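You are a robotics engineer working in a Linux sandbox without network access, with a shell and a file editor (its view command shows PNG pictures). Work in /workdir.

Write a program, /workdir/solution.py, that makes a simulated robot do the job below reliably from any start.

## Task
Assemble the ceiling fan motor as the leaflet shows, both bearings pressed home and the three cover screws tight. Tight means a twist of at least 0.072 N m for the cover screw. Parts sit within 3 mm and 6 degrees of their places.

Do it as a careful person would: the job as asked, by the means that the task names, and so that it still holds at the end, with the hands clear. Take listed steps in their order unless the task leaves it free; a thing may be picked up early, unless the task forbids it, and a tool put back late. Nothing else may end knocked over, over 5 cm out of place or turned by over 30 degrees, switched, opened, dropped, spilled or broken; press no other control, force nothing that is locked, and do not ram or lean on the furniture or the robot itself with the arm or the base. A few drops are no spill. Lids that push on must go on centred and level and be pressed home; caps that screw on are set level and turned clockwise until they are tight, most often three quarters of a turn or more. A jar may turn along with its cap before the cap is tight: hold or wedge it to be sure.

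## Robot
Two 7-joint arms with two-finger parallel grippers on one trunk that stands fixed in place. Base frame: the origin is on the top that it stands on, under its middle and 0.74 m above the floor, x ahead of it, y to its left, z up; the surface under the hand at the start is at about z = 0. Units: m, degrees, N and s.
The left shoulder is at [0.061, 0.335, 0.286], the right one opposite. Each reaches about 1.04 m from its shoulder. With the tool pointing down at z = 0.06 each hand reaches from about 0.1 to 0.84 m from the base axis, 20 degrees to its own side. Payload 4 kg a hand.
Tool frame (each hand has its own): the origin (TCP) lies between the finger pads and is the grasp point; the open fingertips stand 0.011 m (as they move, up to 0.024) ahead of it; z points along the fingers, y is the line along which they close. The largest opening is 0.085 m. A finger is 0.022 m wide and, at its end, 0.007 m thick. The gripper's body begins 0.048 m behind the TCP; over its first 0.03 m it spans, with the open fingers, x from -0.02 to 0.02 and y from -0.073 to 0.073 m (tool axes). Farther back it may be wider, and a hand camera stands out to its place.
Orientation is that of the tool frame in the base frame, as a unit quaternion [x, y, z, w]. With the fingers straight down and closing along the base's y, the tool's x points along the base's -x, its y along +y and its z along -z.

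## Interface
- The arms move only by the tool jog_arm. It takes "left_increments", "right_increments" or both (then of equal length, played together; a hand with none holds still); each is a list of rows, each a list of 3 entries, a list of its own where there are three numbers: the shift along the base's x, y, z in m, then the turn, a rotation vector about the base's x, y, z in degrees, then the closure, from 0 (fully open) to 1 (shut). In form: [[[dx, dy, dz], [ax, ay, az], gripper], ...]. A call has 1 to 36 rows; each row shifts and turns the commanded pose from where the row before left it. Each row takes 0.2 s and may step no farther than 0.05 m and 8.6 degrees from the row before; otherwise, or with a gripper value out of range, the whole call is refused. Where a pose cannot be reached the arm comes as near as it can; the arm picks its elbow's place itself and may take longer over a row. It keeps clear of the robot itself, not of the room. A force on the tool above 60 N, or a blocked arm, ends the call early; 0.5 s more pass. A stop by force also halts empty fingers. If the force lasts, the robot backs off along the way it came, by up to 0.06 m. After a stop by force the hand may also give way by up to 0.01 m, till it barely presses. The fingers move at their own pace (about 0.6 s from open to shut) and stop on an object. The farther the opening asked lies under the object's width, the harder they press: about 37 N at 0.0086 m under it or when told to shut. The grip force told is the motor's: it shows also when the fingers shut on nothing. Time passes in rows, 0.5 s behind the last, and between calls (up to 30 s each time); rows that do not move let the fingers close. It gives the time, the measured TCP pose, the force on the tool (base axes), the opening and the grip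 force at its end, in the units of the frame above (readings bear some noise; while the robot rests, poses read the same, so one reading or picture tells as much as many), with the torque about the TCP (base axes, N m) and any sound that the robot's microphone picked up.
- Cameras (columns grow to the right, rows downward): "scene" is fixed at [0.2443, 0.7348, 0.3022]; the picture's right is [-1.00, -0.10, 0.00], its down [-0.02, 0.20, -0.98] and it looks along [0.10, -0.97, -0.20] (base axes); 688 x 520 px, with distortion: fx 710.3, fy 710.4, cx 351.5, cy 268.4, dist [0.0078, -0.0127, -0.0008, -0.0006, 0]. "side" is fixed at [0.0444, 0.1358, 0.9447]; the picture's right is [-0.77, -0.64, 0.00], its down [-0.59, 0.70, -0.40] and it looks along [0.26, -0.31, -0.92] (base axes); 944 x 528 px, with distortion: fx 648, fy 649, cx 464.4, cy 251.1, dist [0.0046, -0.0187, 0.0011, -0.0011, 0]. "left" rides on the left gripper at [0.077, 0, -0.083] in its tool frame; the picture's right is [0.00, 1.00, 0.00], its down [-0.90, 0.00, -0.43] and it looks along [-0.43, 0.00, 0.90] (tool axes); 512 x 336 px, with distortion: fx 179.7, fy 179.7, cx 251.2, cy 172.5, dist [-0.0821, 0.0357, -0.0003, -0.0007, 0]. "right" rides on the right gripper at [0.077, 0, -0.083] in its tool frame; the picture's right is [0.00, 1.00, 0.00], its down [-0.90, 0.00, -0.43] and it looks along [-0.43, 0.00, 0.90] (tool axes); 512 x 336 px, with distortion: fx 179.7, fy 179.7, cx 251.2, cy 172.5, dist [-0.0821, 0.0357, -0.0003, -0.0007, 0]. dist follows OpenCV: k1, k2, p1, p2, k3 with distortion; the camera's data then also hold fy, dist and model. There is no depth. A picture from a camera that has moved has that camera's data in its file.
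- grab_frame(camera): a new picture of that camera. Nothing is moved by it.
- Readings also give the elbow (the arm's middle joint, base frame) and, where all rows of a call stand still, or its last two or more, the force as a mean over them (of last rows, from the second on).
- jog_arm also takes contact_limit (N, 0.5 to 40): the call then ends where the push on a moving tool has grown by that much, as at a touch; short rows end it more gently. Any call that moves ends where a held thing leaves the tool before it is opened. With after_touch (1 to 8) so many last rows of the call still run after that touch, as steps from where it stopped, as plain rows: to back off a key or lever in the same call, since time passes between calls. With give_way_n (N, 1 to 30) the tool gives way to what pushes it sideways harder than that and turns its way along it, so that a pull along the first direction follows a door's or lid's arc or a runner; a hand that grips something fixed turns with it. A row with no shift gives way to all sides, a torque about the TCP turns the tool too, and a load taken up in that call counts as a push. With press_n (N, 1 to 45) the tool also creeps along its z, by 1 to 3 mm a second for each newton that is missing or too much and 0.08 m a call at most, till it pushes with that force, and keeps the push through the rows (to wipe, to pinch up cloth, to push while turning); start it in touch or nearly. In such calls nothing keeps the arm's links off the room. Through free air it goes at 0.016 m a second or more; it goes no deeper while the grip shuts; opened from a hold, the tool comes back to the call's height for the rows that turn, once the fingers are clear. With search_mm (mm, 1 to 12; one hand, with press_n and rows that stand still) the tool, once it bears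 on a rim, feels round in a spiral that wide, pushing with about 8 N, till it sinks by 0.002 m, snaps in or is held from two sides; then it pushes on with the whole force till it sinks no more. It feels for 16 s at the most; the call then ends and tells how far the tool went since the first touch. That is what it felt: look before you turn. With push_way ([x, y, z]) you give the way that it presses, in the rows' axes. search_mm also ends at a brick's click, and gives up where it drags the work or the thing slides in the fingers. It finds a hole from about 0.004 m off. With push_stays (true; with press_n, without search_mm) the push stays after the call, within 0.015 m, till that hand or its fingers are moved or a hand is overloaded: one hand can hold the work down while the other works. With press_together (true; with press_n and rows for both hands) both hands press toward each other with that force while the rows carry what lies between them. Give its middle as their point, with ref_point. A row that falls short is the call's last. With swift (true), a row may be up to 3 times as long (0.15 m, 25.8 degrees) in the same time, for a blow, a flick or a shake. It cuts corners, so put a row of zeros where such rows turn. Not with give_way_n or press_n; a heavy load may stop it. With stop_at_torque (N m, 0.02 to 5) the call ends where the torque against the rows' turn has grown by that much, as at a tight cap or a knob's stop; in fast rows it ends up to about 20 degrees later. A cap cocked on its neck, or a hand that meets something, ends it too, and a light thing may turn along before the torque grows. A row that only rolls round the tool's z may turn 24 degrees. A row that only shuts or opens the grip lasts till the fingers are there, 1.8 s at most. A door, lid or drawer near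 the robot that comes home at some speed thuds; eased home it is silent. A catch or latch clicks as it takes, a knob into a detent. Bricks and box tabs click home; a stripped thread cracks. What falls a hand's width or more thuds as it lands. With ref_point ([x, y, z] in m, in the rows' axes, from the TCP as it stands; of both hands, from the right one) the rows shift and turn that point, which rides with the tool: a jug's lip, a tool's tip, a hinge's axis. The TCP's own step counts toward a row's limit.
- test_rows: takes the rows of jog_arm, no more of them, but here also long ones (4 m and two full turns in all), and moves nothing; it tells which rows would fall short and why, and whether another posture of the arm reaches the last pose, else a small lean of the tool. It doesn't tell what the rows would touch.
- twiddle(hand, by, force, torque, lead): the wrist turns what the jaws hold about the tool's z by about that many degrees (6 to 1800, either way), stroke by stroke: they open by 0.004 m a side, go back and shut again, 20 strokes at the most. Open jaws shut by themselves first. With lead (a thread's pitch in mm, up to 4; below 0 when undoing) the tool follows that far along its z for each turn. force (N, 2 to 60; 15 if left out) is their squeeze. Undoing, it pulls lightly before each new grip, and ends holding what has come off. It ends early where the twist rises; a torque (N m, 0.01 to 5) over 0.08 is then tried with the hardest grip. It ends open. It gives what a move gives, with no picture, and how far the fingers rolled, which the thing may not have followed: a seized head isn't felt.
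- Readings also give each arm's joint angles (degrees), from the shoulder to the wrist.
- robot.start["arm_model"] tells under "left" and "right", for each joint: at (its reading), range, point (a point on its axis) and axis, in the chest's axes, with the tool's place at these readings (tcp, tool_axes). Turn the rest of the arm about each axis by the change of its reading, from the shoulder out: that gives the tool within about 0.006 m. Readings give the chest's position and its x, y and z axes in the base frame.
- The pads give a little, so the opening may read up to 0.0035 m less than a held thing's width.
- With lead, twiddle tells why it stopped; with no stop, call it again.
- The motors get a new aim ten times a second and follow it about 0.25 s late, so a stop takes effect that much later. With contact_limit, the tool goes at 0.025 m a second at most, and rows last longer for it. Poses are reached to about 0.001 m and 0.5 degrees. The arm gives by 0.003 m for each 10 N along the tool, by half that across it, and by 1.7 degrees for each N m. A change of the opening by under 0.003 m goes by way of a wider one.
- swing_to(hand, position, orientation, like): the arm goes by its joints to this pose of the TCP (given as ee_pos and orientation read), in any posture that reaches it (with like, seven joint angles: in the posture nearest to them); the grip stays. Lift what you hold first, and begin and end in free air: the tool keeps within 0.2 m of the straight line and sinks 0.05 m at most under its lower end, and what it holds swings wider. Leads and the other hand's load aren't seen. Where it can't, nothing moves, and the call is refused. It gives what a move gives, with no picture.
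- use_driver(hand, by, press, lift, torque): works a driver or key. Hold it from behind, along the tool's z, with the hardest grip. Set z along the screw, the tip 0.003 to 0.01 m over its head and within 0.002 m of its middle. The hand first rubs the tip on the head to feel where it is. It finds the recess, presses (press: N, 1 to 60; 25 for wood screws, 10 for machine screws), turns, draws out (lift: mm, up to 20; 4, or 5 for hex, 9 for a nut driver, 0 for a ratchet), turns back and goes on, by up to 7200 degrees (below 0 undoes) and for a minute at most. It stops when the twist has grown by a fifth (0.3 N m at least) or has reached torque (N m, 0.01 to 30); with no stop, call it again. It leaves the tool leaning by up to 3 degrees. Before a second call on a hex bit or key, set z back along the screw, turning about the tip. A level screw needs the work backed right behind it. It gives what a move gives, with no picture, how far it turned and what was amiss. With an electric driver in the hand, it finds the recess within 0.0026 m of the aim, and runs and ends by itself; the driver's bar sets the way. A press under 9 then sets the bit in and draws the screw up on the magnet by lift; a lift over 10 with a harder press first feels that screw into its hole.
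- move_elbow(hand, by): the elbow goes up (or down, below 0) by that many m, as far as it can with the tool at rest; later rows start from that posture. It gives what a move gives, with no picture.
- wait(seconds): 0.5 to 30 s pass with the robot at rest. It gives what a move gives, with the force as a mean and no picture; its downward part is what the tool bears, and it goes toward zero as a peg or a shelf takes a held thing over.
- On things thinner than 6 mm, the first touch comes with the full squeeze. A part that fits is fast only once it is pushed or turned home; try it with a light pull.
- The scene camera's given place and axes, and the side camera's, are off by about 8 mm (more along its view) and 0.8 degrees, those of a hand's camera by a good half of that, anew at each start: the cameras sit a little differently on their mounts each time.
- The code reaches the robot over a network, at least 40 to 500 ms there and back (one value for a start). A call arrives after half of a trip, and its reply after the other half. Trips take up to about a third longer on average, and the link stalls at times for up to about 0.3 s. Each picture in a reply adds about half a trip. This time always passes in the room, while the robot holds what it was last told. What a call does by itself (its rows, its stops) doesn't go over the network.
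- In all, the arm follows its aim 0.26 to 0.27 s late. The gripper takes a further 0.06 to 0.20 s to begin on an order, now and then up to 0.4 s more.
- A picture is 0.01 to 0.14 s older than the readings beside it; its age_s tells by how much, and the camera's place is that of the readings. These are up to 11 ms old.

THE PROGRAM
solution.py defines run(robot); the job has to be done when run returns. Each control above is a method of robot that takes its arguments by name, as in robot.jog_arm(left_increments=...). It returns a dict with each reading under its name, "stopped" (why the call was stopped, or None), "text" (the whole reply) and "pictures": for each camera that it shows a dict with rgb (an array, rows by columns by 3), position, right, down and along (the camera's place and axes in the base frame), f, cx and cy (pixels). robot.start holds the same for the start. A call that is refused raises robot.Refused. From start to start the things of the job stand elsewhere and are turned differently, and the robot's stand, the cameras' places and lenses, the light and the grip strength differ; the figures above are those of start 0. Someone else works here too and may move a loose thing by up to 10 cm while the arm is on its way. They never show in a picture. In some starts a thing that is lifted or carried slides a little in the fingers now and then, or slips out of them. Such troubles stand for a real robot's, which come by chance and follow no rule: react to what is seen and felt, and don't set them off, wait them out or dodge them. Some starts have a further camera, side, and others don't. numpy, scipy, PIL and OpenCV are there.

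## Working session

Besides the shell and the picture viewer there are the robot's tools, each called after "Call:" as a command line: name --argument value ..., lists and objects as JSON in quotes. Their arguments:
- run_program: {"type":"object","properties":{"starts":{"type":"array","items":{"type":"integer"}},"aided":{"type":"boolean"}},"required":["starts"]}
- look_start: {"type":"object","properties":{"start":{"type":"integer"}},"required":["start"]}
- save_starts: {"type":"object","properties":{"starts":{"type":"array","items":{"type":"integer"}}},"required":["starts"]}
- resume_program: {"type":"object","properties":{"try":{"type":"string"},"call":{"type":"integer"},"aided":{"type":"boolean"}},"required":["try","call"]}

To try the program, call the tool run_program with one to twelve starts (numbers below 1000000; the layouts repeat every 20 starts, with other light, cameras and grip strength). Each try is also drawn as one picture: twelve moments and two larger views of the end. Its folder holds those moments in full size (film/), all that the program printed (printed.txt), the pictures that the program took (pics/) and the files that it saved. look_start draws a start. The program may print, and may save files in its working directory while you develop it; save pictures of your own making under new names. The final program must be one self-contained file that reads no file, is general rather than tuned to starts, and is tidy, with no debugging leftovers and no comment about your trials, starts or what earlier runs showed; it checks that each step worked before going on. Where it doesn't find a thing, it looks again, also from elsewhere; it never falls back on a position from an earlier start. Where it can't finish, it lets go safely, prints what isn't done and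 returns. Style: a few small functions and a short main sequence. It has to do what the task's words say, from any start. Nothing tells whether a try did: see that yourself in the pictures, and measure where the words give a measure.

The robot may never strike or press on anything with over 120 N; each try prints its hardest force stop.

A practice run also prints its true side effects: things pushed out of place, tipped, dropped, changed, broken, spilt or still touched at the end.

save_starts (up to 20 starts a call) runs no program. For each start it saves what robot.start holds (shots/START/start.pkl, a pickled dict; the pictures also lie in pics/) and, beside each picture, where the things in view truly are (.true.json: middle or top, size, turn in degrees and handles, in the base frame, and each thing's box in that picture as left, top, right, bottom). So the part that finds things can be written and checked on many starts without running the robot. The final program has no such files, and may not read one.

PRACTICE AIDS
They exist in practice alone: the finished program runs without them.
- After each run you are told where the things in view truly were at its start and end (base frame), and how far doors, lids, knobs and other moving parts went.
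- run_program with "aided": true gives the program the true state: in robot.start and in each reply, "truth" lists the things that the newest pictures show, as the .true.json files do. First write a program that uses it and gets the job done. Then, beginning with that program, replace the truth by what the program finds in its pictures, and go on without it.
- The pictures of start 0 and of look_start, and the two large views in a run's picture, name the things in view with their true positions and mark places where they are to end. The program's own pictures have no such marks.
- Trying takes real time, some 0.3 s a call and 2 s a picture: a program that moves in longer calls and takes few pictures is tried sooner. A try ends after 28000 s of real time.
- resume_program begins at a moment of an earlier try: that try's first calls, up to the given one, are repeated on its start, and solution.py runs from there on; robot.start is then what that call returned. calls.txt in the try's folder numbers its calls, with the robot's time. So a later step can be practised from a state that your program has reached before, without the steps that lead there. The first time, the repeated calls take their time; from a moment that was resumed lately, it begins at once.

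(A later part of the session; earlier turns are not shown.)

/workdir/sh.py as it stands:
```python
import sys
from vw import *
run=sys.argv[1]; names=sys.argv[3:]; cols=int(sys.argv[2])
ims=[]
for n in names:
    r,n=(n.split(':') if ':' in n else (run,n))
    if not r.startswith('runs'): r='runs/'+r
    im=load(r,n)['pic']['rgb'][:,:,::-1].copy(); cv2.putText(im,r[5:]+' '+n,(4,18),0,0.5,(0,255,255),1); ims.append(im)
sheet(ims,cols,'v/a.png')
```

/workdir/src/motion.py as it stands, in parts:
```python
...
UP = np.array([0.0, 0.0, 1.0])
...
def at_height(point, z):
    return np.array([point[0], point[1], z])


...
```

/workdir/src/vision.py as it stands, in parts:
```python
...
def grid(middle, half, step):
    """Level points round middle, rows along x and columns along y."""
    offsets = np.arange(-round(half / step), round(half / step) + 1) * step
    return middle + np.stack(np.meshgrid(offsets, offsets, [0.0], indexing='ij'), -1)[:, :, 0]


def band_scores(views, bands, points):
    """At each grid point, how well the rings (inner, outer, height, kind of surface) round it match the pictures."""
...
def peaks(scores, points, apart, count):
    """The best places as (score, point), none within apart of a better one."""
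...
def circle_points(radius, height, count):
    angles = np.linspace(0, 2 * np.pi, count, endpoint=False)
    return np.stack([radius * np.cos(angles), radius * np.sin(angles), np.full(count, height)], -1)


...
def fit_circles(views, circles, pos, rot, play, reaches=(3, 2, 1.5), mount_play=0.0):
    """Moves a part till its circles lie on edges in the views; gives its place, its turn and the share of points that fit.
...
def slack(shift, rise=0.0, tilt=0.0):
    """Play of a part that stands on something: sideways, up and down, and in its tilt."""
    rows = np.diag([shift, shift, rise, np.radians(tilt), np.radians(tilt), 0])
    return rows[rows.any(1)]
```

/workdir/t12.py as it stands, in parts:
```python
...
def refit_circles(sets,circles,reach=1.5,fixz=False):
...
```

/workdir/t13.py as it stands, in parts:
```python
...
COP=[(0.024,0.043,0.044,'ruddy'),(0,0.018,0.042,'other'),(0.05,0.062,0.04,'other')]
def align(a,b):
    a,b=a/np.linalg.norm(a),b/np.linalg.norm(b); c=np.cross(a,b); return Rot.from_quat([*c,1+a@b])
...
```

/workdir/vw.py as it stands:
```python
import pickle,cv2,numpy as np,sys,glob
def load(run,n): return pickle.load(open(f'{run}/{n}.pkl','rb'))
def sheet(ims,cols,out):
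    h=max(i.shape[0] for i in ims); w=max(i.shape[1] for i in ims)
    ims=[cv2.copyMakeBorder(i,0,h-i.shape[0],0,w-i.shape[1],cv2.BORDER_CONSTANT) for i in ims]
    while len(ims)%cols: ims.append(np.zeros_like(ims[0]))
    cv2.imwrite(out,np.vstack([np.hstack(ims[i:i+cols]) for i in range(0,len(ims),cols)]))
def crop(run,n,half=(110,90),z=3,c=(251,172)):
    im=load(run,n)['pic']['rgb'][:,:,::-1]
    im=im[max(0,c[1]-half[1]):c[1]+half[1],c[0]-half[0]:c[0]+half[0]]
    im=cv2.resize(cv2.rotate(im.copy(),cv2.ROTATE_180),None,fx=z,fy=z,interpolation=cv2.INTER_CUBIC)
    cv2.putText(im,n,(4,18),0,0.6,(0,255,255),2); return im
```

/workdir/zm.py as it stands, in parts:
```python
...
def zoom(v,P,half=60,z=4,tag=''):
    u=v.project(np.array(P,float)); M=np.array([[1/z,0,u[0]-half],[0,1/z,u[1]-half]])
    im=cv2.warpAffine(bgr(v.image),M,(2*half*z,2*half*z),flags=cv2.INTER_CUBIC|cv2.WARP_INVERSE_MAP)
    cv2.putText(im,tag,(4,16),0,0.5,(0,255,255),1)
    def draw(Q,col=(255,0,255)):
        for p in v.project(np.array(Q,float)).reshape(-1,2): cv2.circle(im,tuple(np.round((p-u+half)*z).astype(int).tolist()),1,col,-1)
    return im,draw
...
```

View /workdir/v/a.png

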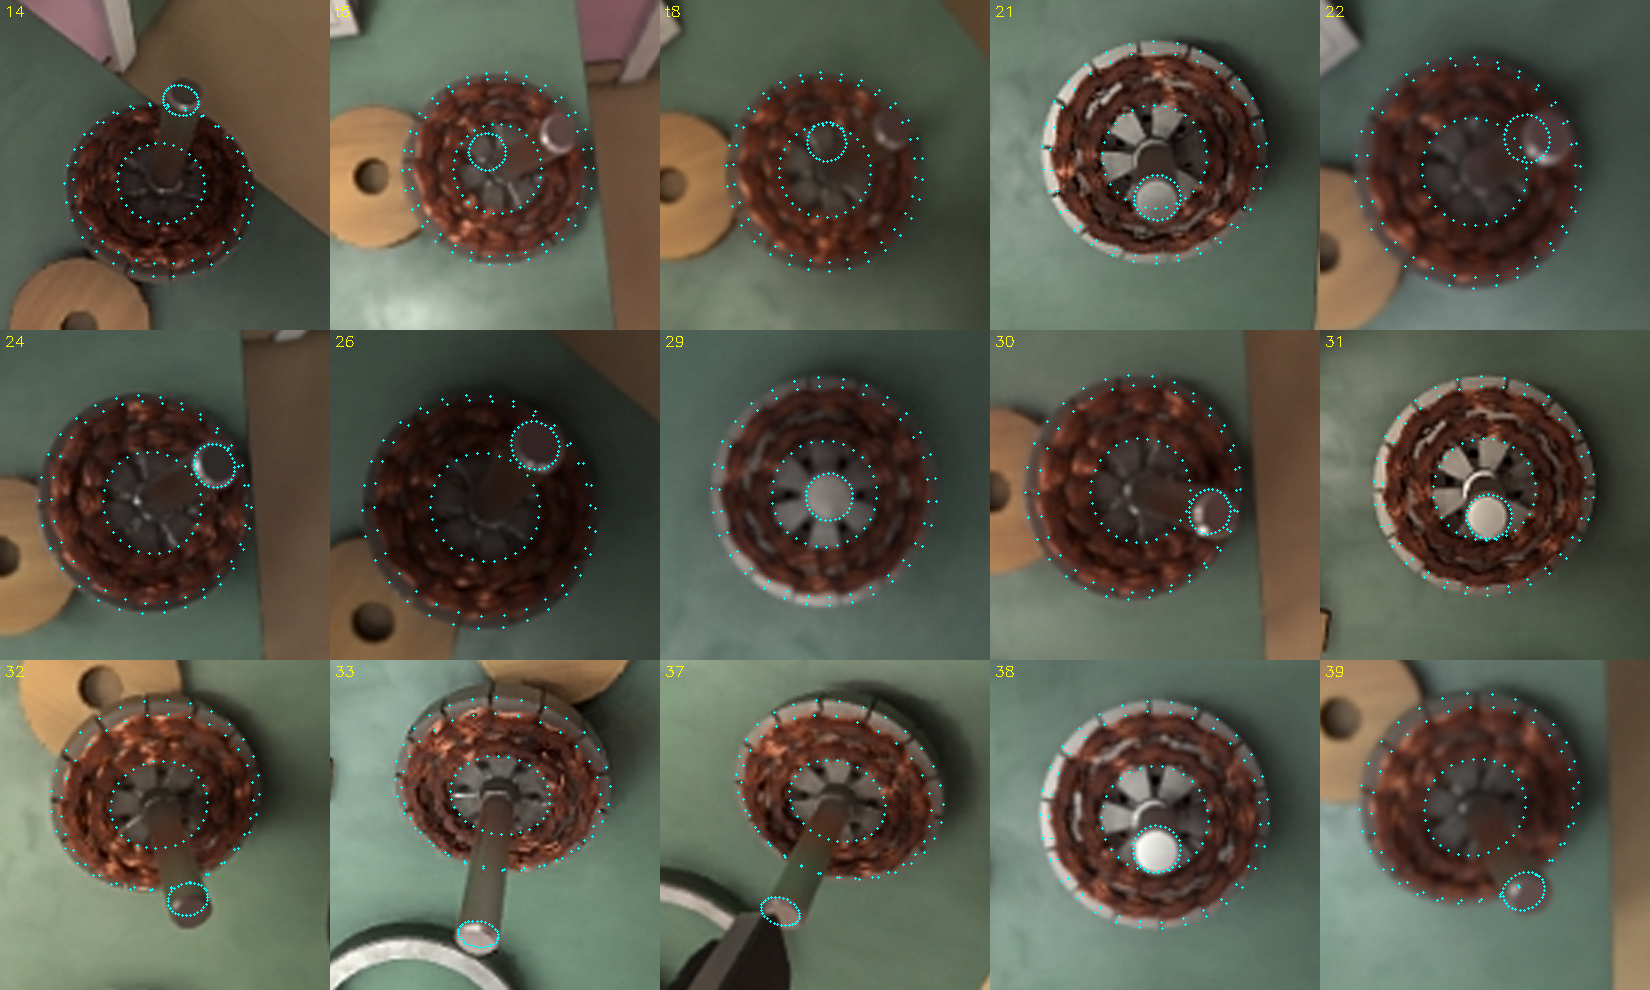

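```bash
cd /workdir && cat > t14.py <<'E'
from t13 import *
STA=[(0.0456,0.039,-Rd),(0.023,0.038,Rd),(0.0501,0.0338,None),(0.0072,0.1145,None)]
def stator(vs,guess,STA):
    P=grid(guess,0.09,0.002); s,p=peaks(band_scores(vs,COP,P),P,0.1,1)[0]
    z0=0.039; coils=[(r,z-z0,c) for r,z,c in STA]
    c,r,q=fit_circles(vs,coils[:2],p+UP*0.04,LEVEL,slack(0.004,0.006,12),(6,5,4))
    c,r,q=fit_circles(vs,coils[:3],c,r,slack(0.002,0.002,5),(3,2,2))
    ln=0.115-z0; cap=grid(c+ln*r.apply(UP),0.021,0.001); cap[...,2]=c[2]+np.sqrt(np.maximum(ln**2-np.sum((cap-c)[...,:2]**2,-1),0))
    sc=band_scores(vs,[(0,0.006,0,'grey'),(0.009,0.012,0,'coloured')],cap)[13:-13,13:-13]
    pk=peaks(sc,cap[13:-13,13:-13],0.006,2); top=pk[0][1]
    c2,r2,q2=fit_circles(vs,coils,c,align(UP,top-c),slack(0.002,0.002,2),(3,2,1.5,1.5))
    return c2-r2.apply(UP)*z0,r2,(s,q,pk[0][0],pk[1][0],q2,np.degrees(np.arccos(r.apply(UP)[2])),np.degrees(np.arccos(r.apply(UP)@r2.apply(UP))))
if __name__=='__main__':
    sets=[]; ims=[]
    for run in RUNS:
        vs=[V(run,'wou%d'%i,M[run]) for i in range(3)]; t=T(vs[-1],'wound')[0]; C=np.array(t['centre'])
        if run[-2:]=='37': vs=vs[1:]
        p,r,info=stator(vs,at_height(C,0),STA); ax=r.apply(UP)
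        print(run[-2:],'tilt %.1f (%d)'%(np.degrees(np.arccos(ax[2])),t['tilt']),'foot z %.1f'%(p[2]*1000),'err',np.round((p+ax*0.0575-C)*1000,1),np.round(info,2))
        sets.append((vs,p,r))
        im,draw=zoom(vs[1],p+ax*0.06,55,3,run[-2:])
        for c in STA: draw(p+r.apply(circle_points(c[0],c[1],30)),(255,255,0))
        ims.append(im)
    refit_circles(sets,STA)
    sheet(ims,5,'v/a.png')
E
python t14.py; python sh.py runs/007_start0 3 small2 s5 rotor2 rotor4 wound2 wound4 large2 large4 008_start0:upper2 008_start0:upper4 009_start0:sc0_2 009_start0:sc0_4 010_start0:d2 010_start0:d0_4 010_start0:d2_4
```

```text
14 tilt 17.6 (19) foot z -0.3 err [-0.9  0.9 -1.5] [ 0.36  0.46  0.67  0.5   0.46 17.41  0.38]
t5 tilt 13.0 (19) foot z -1.5 err [-0.7  3.8 -1.4] [ 0.55  0.53  0.25  0.2   0.47 16.59  5.71]
t8 tilt 18.5 (19) foot z -0.1 err [-0.4 -0.8 -1.5] [ 0.58  0.39  0.25  0.2   0.43 17.69  0.95]
21 tilt 0.5 (0) foot z 3.3 err [-0.5 -0.2 -0.2] [0.66 0.4  0.79 0.45 0.48 2.93 3.05]
22 tilt 18.1 (19) foot z 0.5 err [ 0.9  0.4 -0.9] [ 0.64  0.34  0.47  0.4   0.37 17.81  0.3 ]
24 tilt 18.1 (19) foot z 1.3 err [ 0.4  0.1 -0.1] [ 0.66  0.4   0.45  0.43  0.43 18.56  0.54]
26 tilt 18.4 (19) foot z 0.5 err [-0.3  0.4 -1. ] [ 0.53  0.33  0.44  0.3   0.38 18.    0.54]
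29 tilt 0.4 (0) foot z 3.2 err [-0.9  0.2 -0.3] [0.74 0.32 0.61 0.46 0.38 3.08 3.07]
30 tilt 18.0 (19) foot z 0.3 err [-0.3  0.2 -1. ] [ 0.41  0.43  0.47  0.35  0.44 18.61  0.68]
31 tilt 0.7 (0) foot z 4.2 err [-0.9 -0.1  0.7] [0.59 0.47 0.68 0.46 0.5  0.2  0.92]
32 tilt 18.4 (19) foot z 0.3 err [ 0.6  0.7 -1.2] [ 0.54  0.49  0.5   0.43  0.54 17.52  1.26]
33 tilt 18.7 (19) foot z 1.2 err [-0.7  1.1 -0.3] [ 0.64  0.53  0.7   0.44  0.57 19.39  0.66]
37 tilt 1.8 (0) foot z -0.6 err [-0.5 -0.4 -1.1] [0.71 0.49 0.87 0.49 0.51 1.95 0.19]
38 tilt 0.4 (0) foot z 3.8 err [ 0.2 -0.   0.3] [0.74 0.46 0.78 0.5  0.5  0.35 0.05]
39 tilt 18.4 (19) foot z 0.7 err [-0.7  0.8 -0.8] [ 0.64  0.38  0.53  0.46  0.43 17.59  1.11]
      r 0.0460 z 0.0385 n/view 97  strength 0.77 mad 0.54
      r 0.0230 z 0.0379 n/view 45  strength 0.55 mad 0.41
      r 0.0501 z 0.0337 n/view 95  strength 0.89 mad 0.22
      r 0.0073 z 0.1146 n/view 27  strength 0.92 mad 0.36
```

View /workdir/v/a.png

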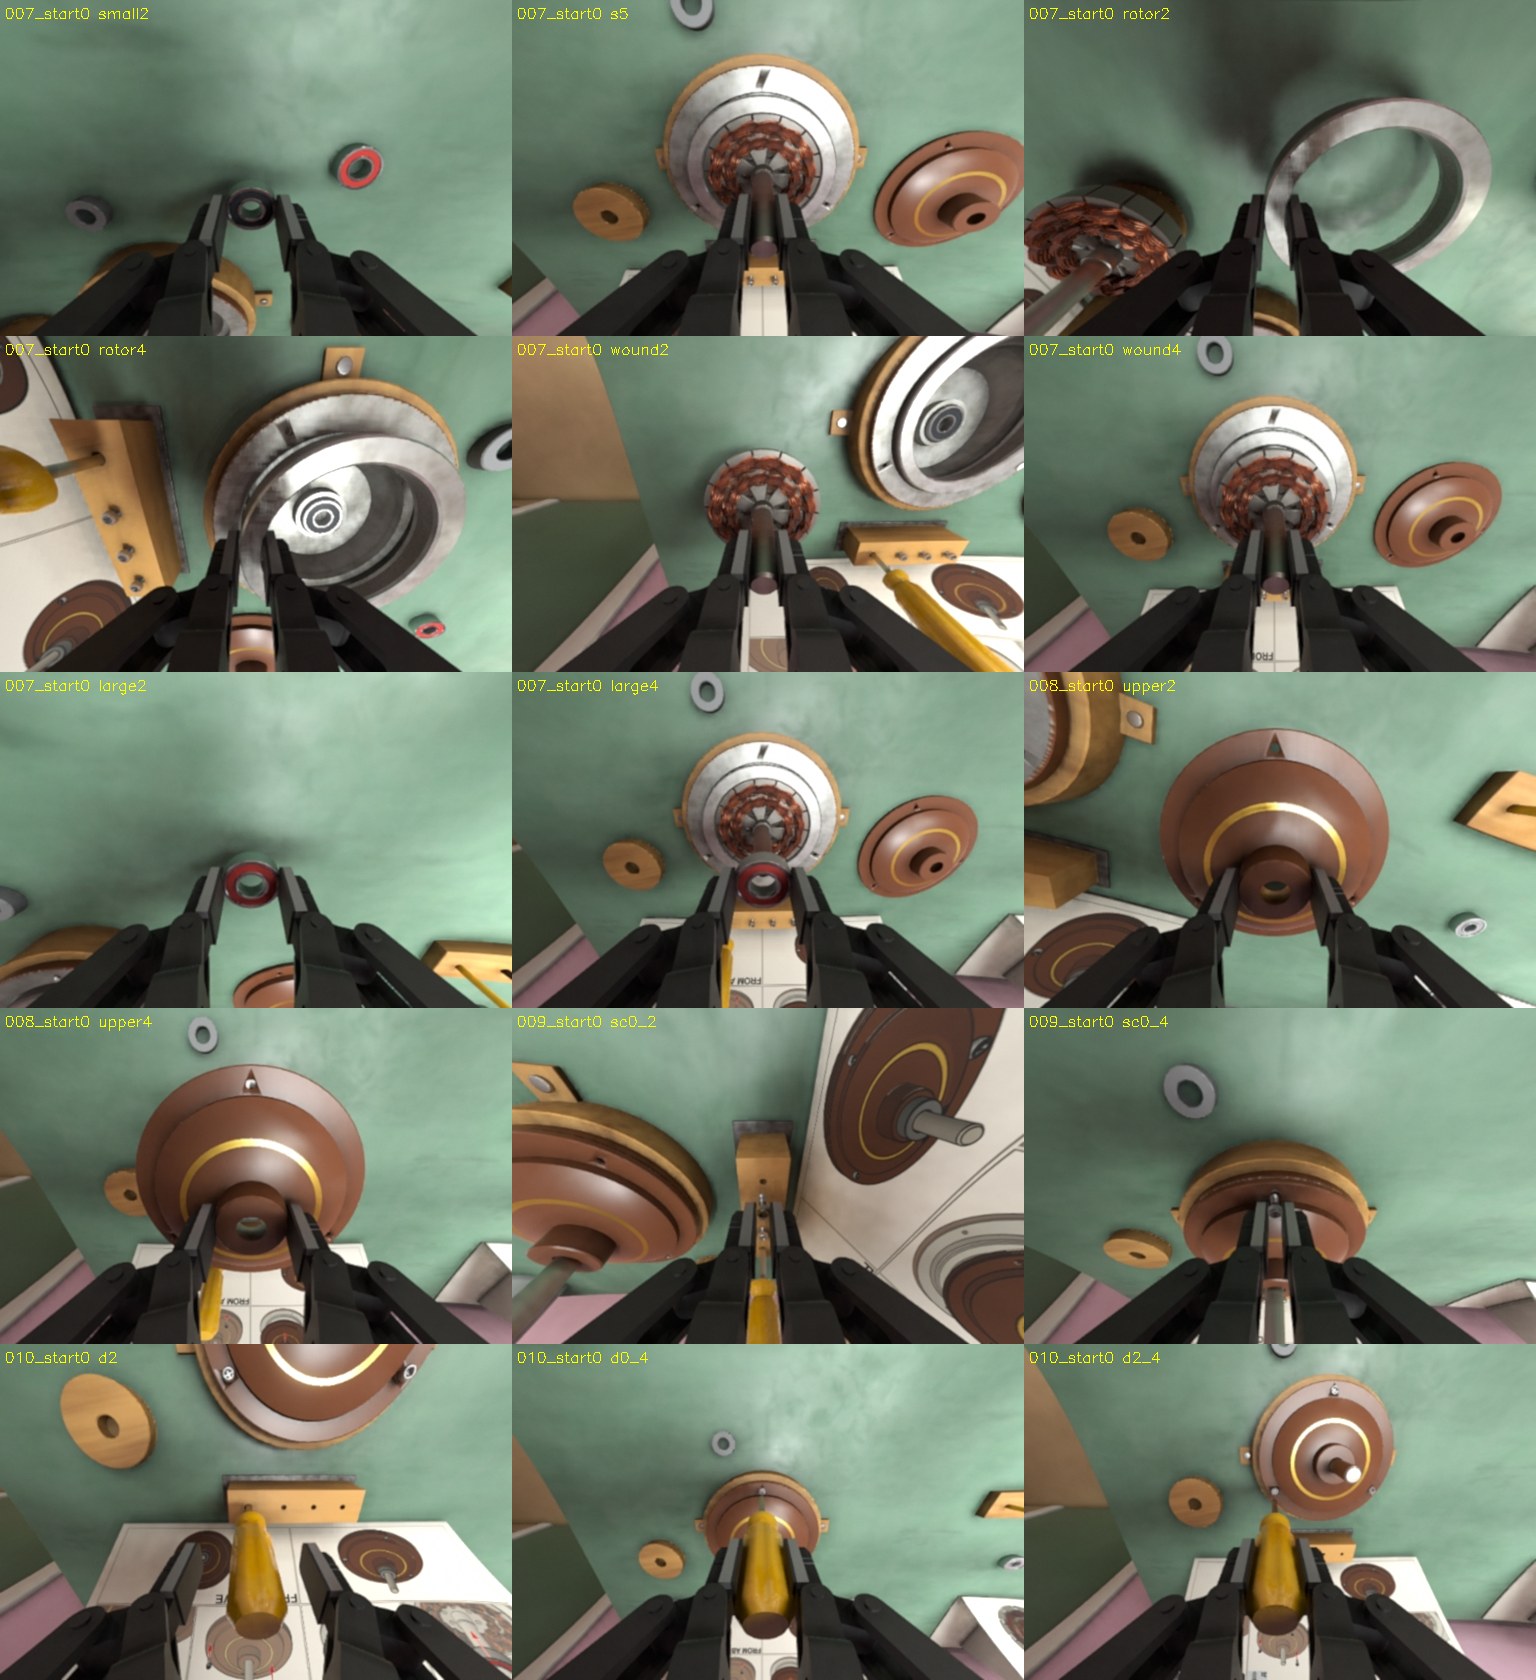

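```bash
cd /workdir && ls && wc -l src/*.py && cat src/motion.py
```

```text
M.pkl
ba0.py
c1.py
dv.py
lib0.py
m0.pkl
pics
runs
sh.py
shots
solution.py
src
start0
t1.py
t10.py
t11.py
t12.py
t13.py
t14.py
t2.py
t3.py
t4.py
t5.py
t6.py
t7.py
t8.py
t9.py
tab.py
v
vw.py
zm.py
   74 src/collect.py
   15 src/dev.py
  207 src/motion.py
  175 src/vision.py
   52 src/vision0.py
  523 total
import cv2
import numpy as np
from scipy.optimize import least_squares
from scipy.spatial.transform import Rotation as Rot

UP = np.array([0.0, 0.0, 1.0])
FLIP = Rot.from_euler('x', 180, degrees=True)
FULL_OPENING = 0.085
UPPER_ARM, FOREARM, WRIST_BEHIND_TCP = 0.415, 0.314, 0.31
WRIST_REACH = (0.252, 0.715)


class Trouble(Exception):
    """A step did not work."""


def turn(axis, degrees):
    return Rot.from_euler(axis, degrees, degrees=True)


def wrap(angle, period=360):
    return (angle + period / 2) % period - period / 2


def bearing_of(vector):
    return np.degrees(np.arctan2(vector[1], vector[0]))


def toward(degrees):
    return np.array([np.cos(np.radians(degrees)), np.sin(np.radians(degrees)), 0.0])


def at_height(point, z):
    return np.array([point[0], point[1], z])


def facing(heading, lean=0.0):
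    """Fingers down, the camera on the side of heading, the fingertips leaning to that side."""
    return turn('z', heading) * turn('y', -lean) * FLIP


def heading_of(rot):
    quat = (rot * FLIP).as_quat()
    return wrap(2 * np.degrees(np.arctan2(quat[2], quat[3])))


def fingertip(opening):
    """How far the fingertips stand ahead of the TCP."""
    return np.interp(opening, [0, 0.013, 0.032, 0.043, 0.06, 0.085], [0.0239, 0.0243, 0.0237, 0.0223, 0.0189, 0.011])


def hand_balls(opening):
    """The hand as balls (x, y, z, radius) in the tool frame."""
    balls = [(0, 0, -0.068, 0.021), (0, 0, -0.11, 0.04), (0.08, 0, -0.09, 0.022), (-0.045, 0, -0.115, 0.028)]
    balls += [(0, 0, z, 0.047) for z in (-0.16, -0.22, -0.29)]
    for side in (-1, 1):
        finger = side * (opening / 2 + 0.004)
        balls += [(x, finger, fingertip(opening) - 0.006, 0.006) for x in (-0.005, 0.005)]
        balls += [(0, finger + side * 0.004, -0.005, 0.012), (0, side * (0.03 + opening / 4), -0.035, 0.017),
                  (0, side * 0.03, -0.068, 0.021), (0, side * 0.052, -0.065, 0.021), (0.06, side * 0.025, -0.16, 0.03)]
    return np.array(balls)


def clearance(pos, rot, balls, posts):
    """The least gap between balls that ride on the tool and upright posts (x, y, radius, top)."""
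    middles = pos + rot.apply(balls[:, :3])
    beside = np.linalg.norm(middles[:, None, :2] - posts[:, :2], axis=2) - posts[:, 2]
    above = middles[:, None, 2] - posts[:, 3]
    return (np.hypot(np.maximum(beside, 0), np.maximum(above, 0)) - balls[:, 3:]).min()


class Arm:
    def __init__(self, robot, side):
        self.robot, self.side, self.reading = robot, side, robot.start
        model = robot.start['arm_model'][side]
        self.shoulder = np.add(model['point'][1], robot.start['chest position'])
        self.roll_sign = -np.sign(np.dot(model['axis'][6], model['tool_axes'][2]))
        self.opening = FULL_OPENING
        self.posts = np.array([[0, 0, 0.075, 0.12], [0, 0.02, 0.04, 0.5]])
        self.load = np.zeros((0, 4))

    @property
    def pos(self):
        return np.array(self.reading[self.side + '_ee_pos'])

    @property
    def rot(self):
        return Rot.from_quat(self.reading[self.side + '_orientation'])

    @property
    def width(self):
        return self.reading[self.side + '_grip_width']

    def azimuth(self, point):
        return bearing_of(np.subtract(point[:2], self.shoulder[:2]))

    def balls(self, opening=None):
        return np.vstack([hand_balls(self.width if opening is None else opening), self.load])

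    def rows(self, poses, step=0.045, swivel=8.0):
        rows, pos, rot = [], self.pos, self.rot
        for next_pos, next_rot in poses:
            shift, spin = next_pos - pos, (next_rot * rot.inv()).as_rotvec(degrees=True)
            count = int(np.ceil(max(np.linalg.norm(shift) / step, np.linalg.norm(spin) / swivel, 1e-9)))
            rows += [[(shift / count).tolist(), (spin / count).tolist(), 1 - self.opening / FULL_OPENING]] * count
            pos, rot = next_pos, next_rot
        return rows

    def play(self, rows, **options):
        """Runs rows; gives the reason for an early stop, if any."""
        for first in range(0, len(rows), 36):
            self.reading = self.robot.jog_arm(**{self.side + '_increments': rows[first:first + 36]}, **options)
            if self.reading['stopped']:
                break
        return self.reading['stopped']

    def move(self, pos, rot=None, step=0.045, **options):
        return self.play(self.rows([(pos, self.rot if rot is None else rot)], step), **options)

    def rest(self, count=2, **options):
        return self.play(self.rows([(self.pos, self.rot)]) * count, **options)

    def fingers(self, opening):
        self.opening = opening
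        self.rest(3)

    def settle(self, pos, rot, tolerance=0.0004):
        self.move(pos, rot, 0.02)
        for _ in range(4):
            if np.linalg.norm((pos - self.pos) * [1, 1, 0.5]) > tolerance:
                self.move(self.pos + 0.8 * (pos - self.pos))

    def within_reach(self, pos, rot):
        """The nearest place at this height where the wrist is neither too near its shoulder nor too far."""
        wrist = pos - WRIST_BEHIND_TCP * rot.apply(UP) - self.shoulder
        out = np.hypot(*wrist[:2])
        near, far = np.sqrt(np.maximum(np.square(WRIST_REACH) - wrist[2] ** 2, 0))
        upright_arm = 0.07 + np.sqrt(max(FOREARM ** 2 - (wrist[2] - UPPER_ARM) ** 2, 0))
        return pos + (np.clip(out, max(near, upright_arm), far) / out - 1) * at_height(wrist, 0)

    def arc(self, pos, rot, height):
        """Poses that lead up to height, round the shoulder, and down to the goal, the wrist roll within its range."""
        def polar(p, r, roll):
            heading, azimuth = heading_of(r), self.azimuth(p)
            tilt = (turn('z', -heading) * r * FLIP).as_rotvec(degrees=True)
            return np.r_[np.hypot(*(p - self.shoulder)[:2]), azimuth, p[2], roll + wrap(heading - azimuth - roll), tilt]

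        start = polar(self.pos, self.rot, self.roll_sign * self.reading[self.side + '_joint angles'][6])
        goal = polar(pos, rot, 0)
        keys = [start, start.copy(), goal.copy(), goal]
        keys[1][2], keys[2][2] = max(height, start[2]), max(height, goal[2])
        poses = []
        for a, b in zip(keys, keys[1:]):
            d = b - a
            length = np.linalg.norm([d[0], np.radians(d[1]) * max(a[0], b[0]), d[2]])
            count = int(np.ceil(max(length / 0.04, np.linalg.norm([d[1] + d[3], *d[4:]]) / 7.5)))
            for q in np.linspace(a, b, count + 1)[1:]:
                r = turn('z', q[1] + q[3]) * Rot.from_rotvec(q[4:], degrees=True) * FLIP
                poses.append((self.within_reach(at_height(self.shoulder, q[2]) + q[0] * toward(q[1]), r), r))
        return poses or [(pos, rot)]

    def route(self, pos, rot):
        """The lowest arc that passes over what stands on the table."""
        balls = self.balls()
        wanted = min(0.025, clearance(self.pos, self.rot, balls, self.posts), clearance(pos, rot, balls, self.posts))
        for height in np.arange(0.09, 0.36, 0.03):
            poses = self.arc(pos, rot, height)
            if min(clearance(p, r, balls, self.posts) for p, r in poses) >= wanted - 0.002:
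                break
        return poses

    def can_follow(self, poses):
        rows = self.rows(poses[::-1][::len(poses) // 30 + 1][::-1], step=1, swivel=90)
        reply = self.robot.test_rows(**{self.side + '_increments': rows})
        self.why = reply['text']
        return 'every row is in reach' in reply['text']

    def travel(self, pos, rot):
        pos = self.within_reach(pos, rot)
        for _ in range(2):
            stopped = self.play(self.rows(self.route(pos, rot)))
            if stopped:
                raise Trouble(stopped)
            if np.linalg.norm(self.pos - pos) < 0.012 and (self.rot * rot.inv()).magnitude() < 0.05:
                return
            self.raise_elbow()
        raise Trouble('the arm falls short')

    def raise_elbow(self):
        try:
            self.reading = self.robot.move_elbow(hand=self.side, by=0.2)
        except self.robot.Refused:
            pass

    def choose(self, options, opening, rise):
        """The best of the options (cost, pos, rot) that can be reached from rise above, with room for the hand."""
        balls, ranked = self.balls(opening), []
        for cost, pos, rot in options:
            if np.linalg.norm(self.within_reach(pos, rot) - pos) < 1e-4:
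                gap = min(clearance(pos + UP * z, rot, balls, self.posts) for z in (0, rise / 2, rise))
                roll = abs(wrap(heading_of(rot) - self.azimuth(pos)))
                ranked.append((cost + roll / 30 + max(0, roll - 120) / 2 + 1500 * max(0, 0.012 - gap)
                               + 100 * max(0, 0.04 - gap), pos, rot))
        for _, pos, rot in sorted(ranked, key=lambda option: option[0])[:40]:
            if self.can_follow(self.route(self.within_reach(pos + UP * rise, rot), rot) + [(pos, rot)]):
                return pos, rot
        raise Trouble('no pose of the hand reaches it')
```

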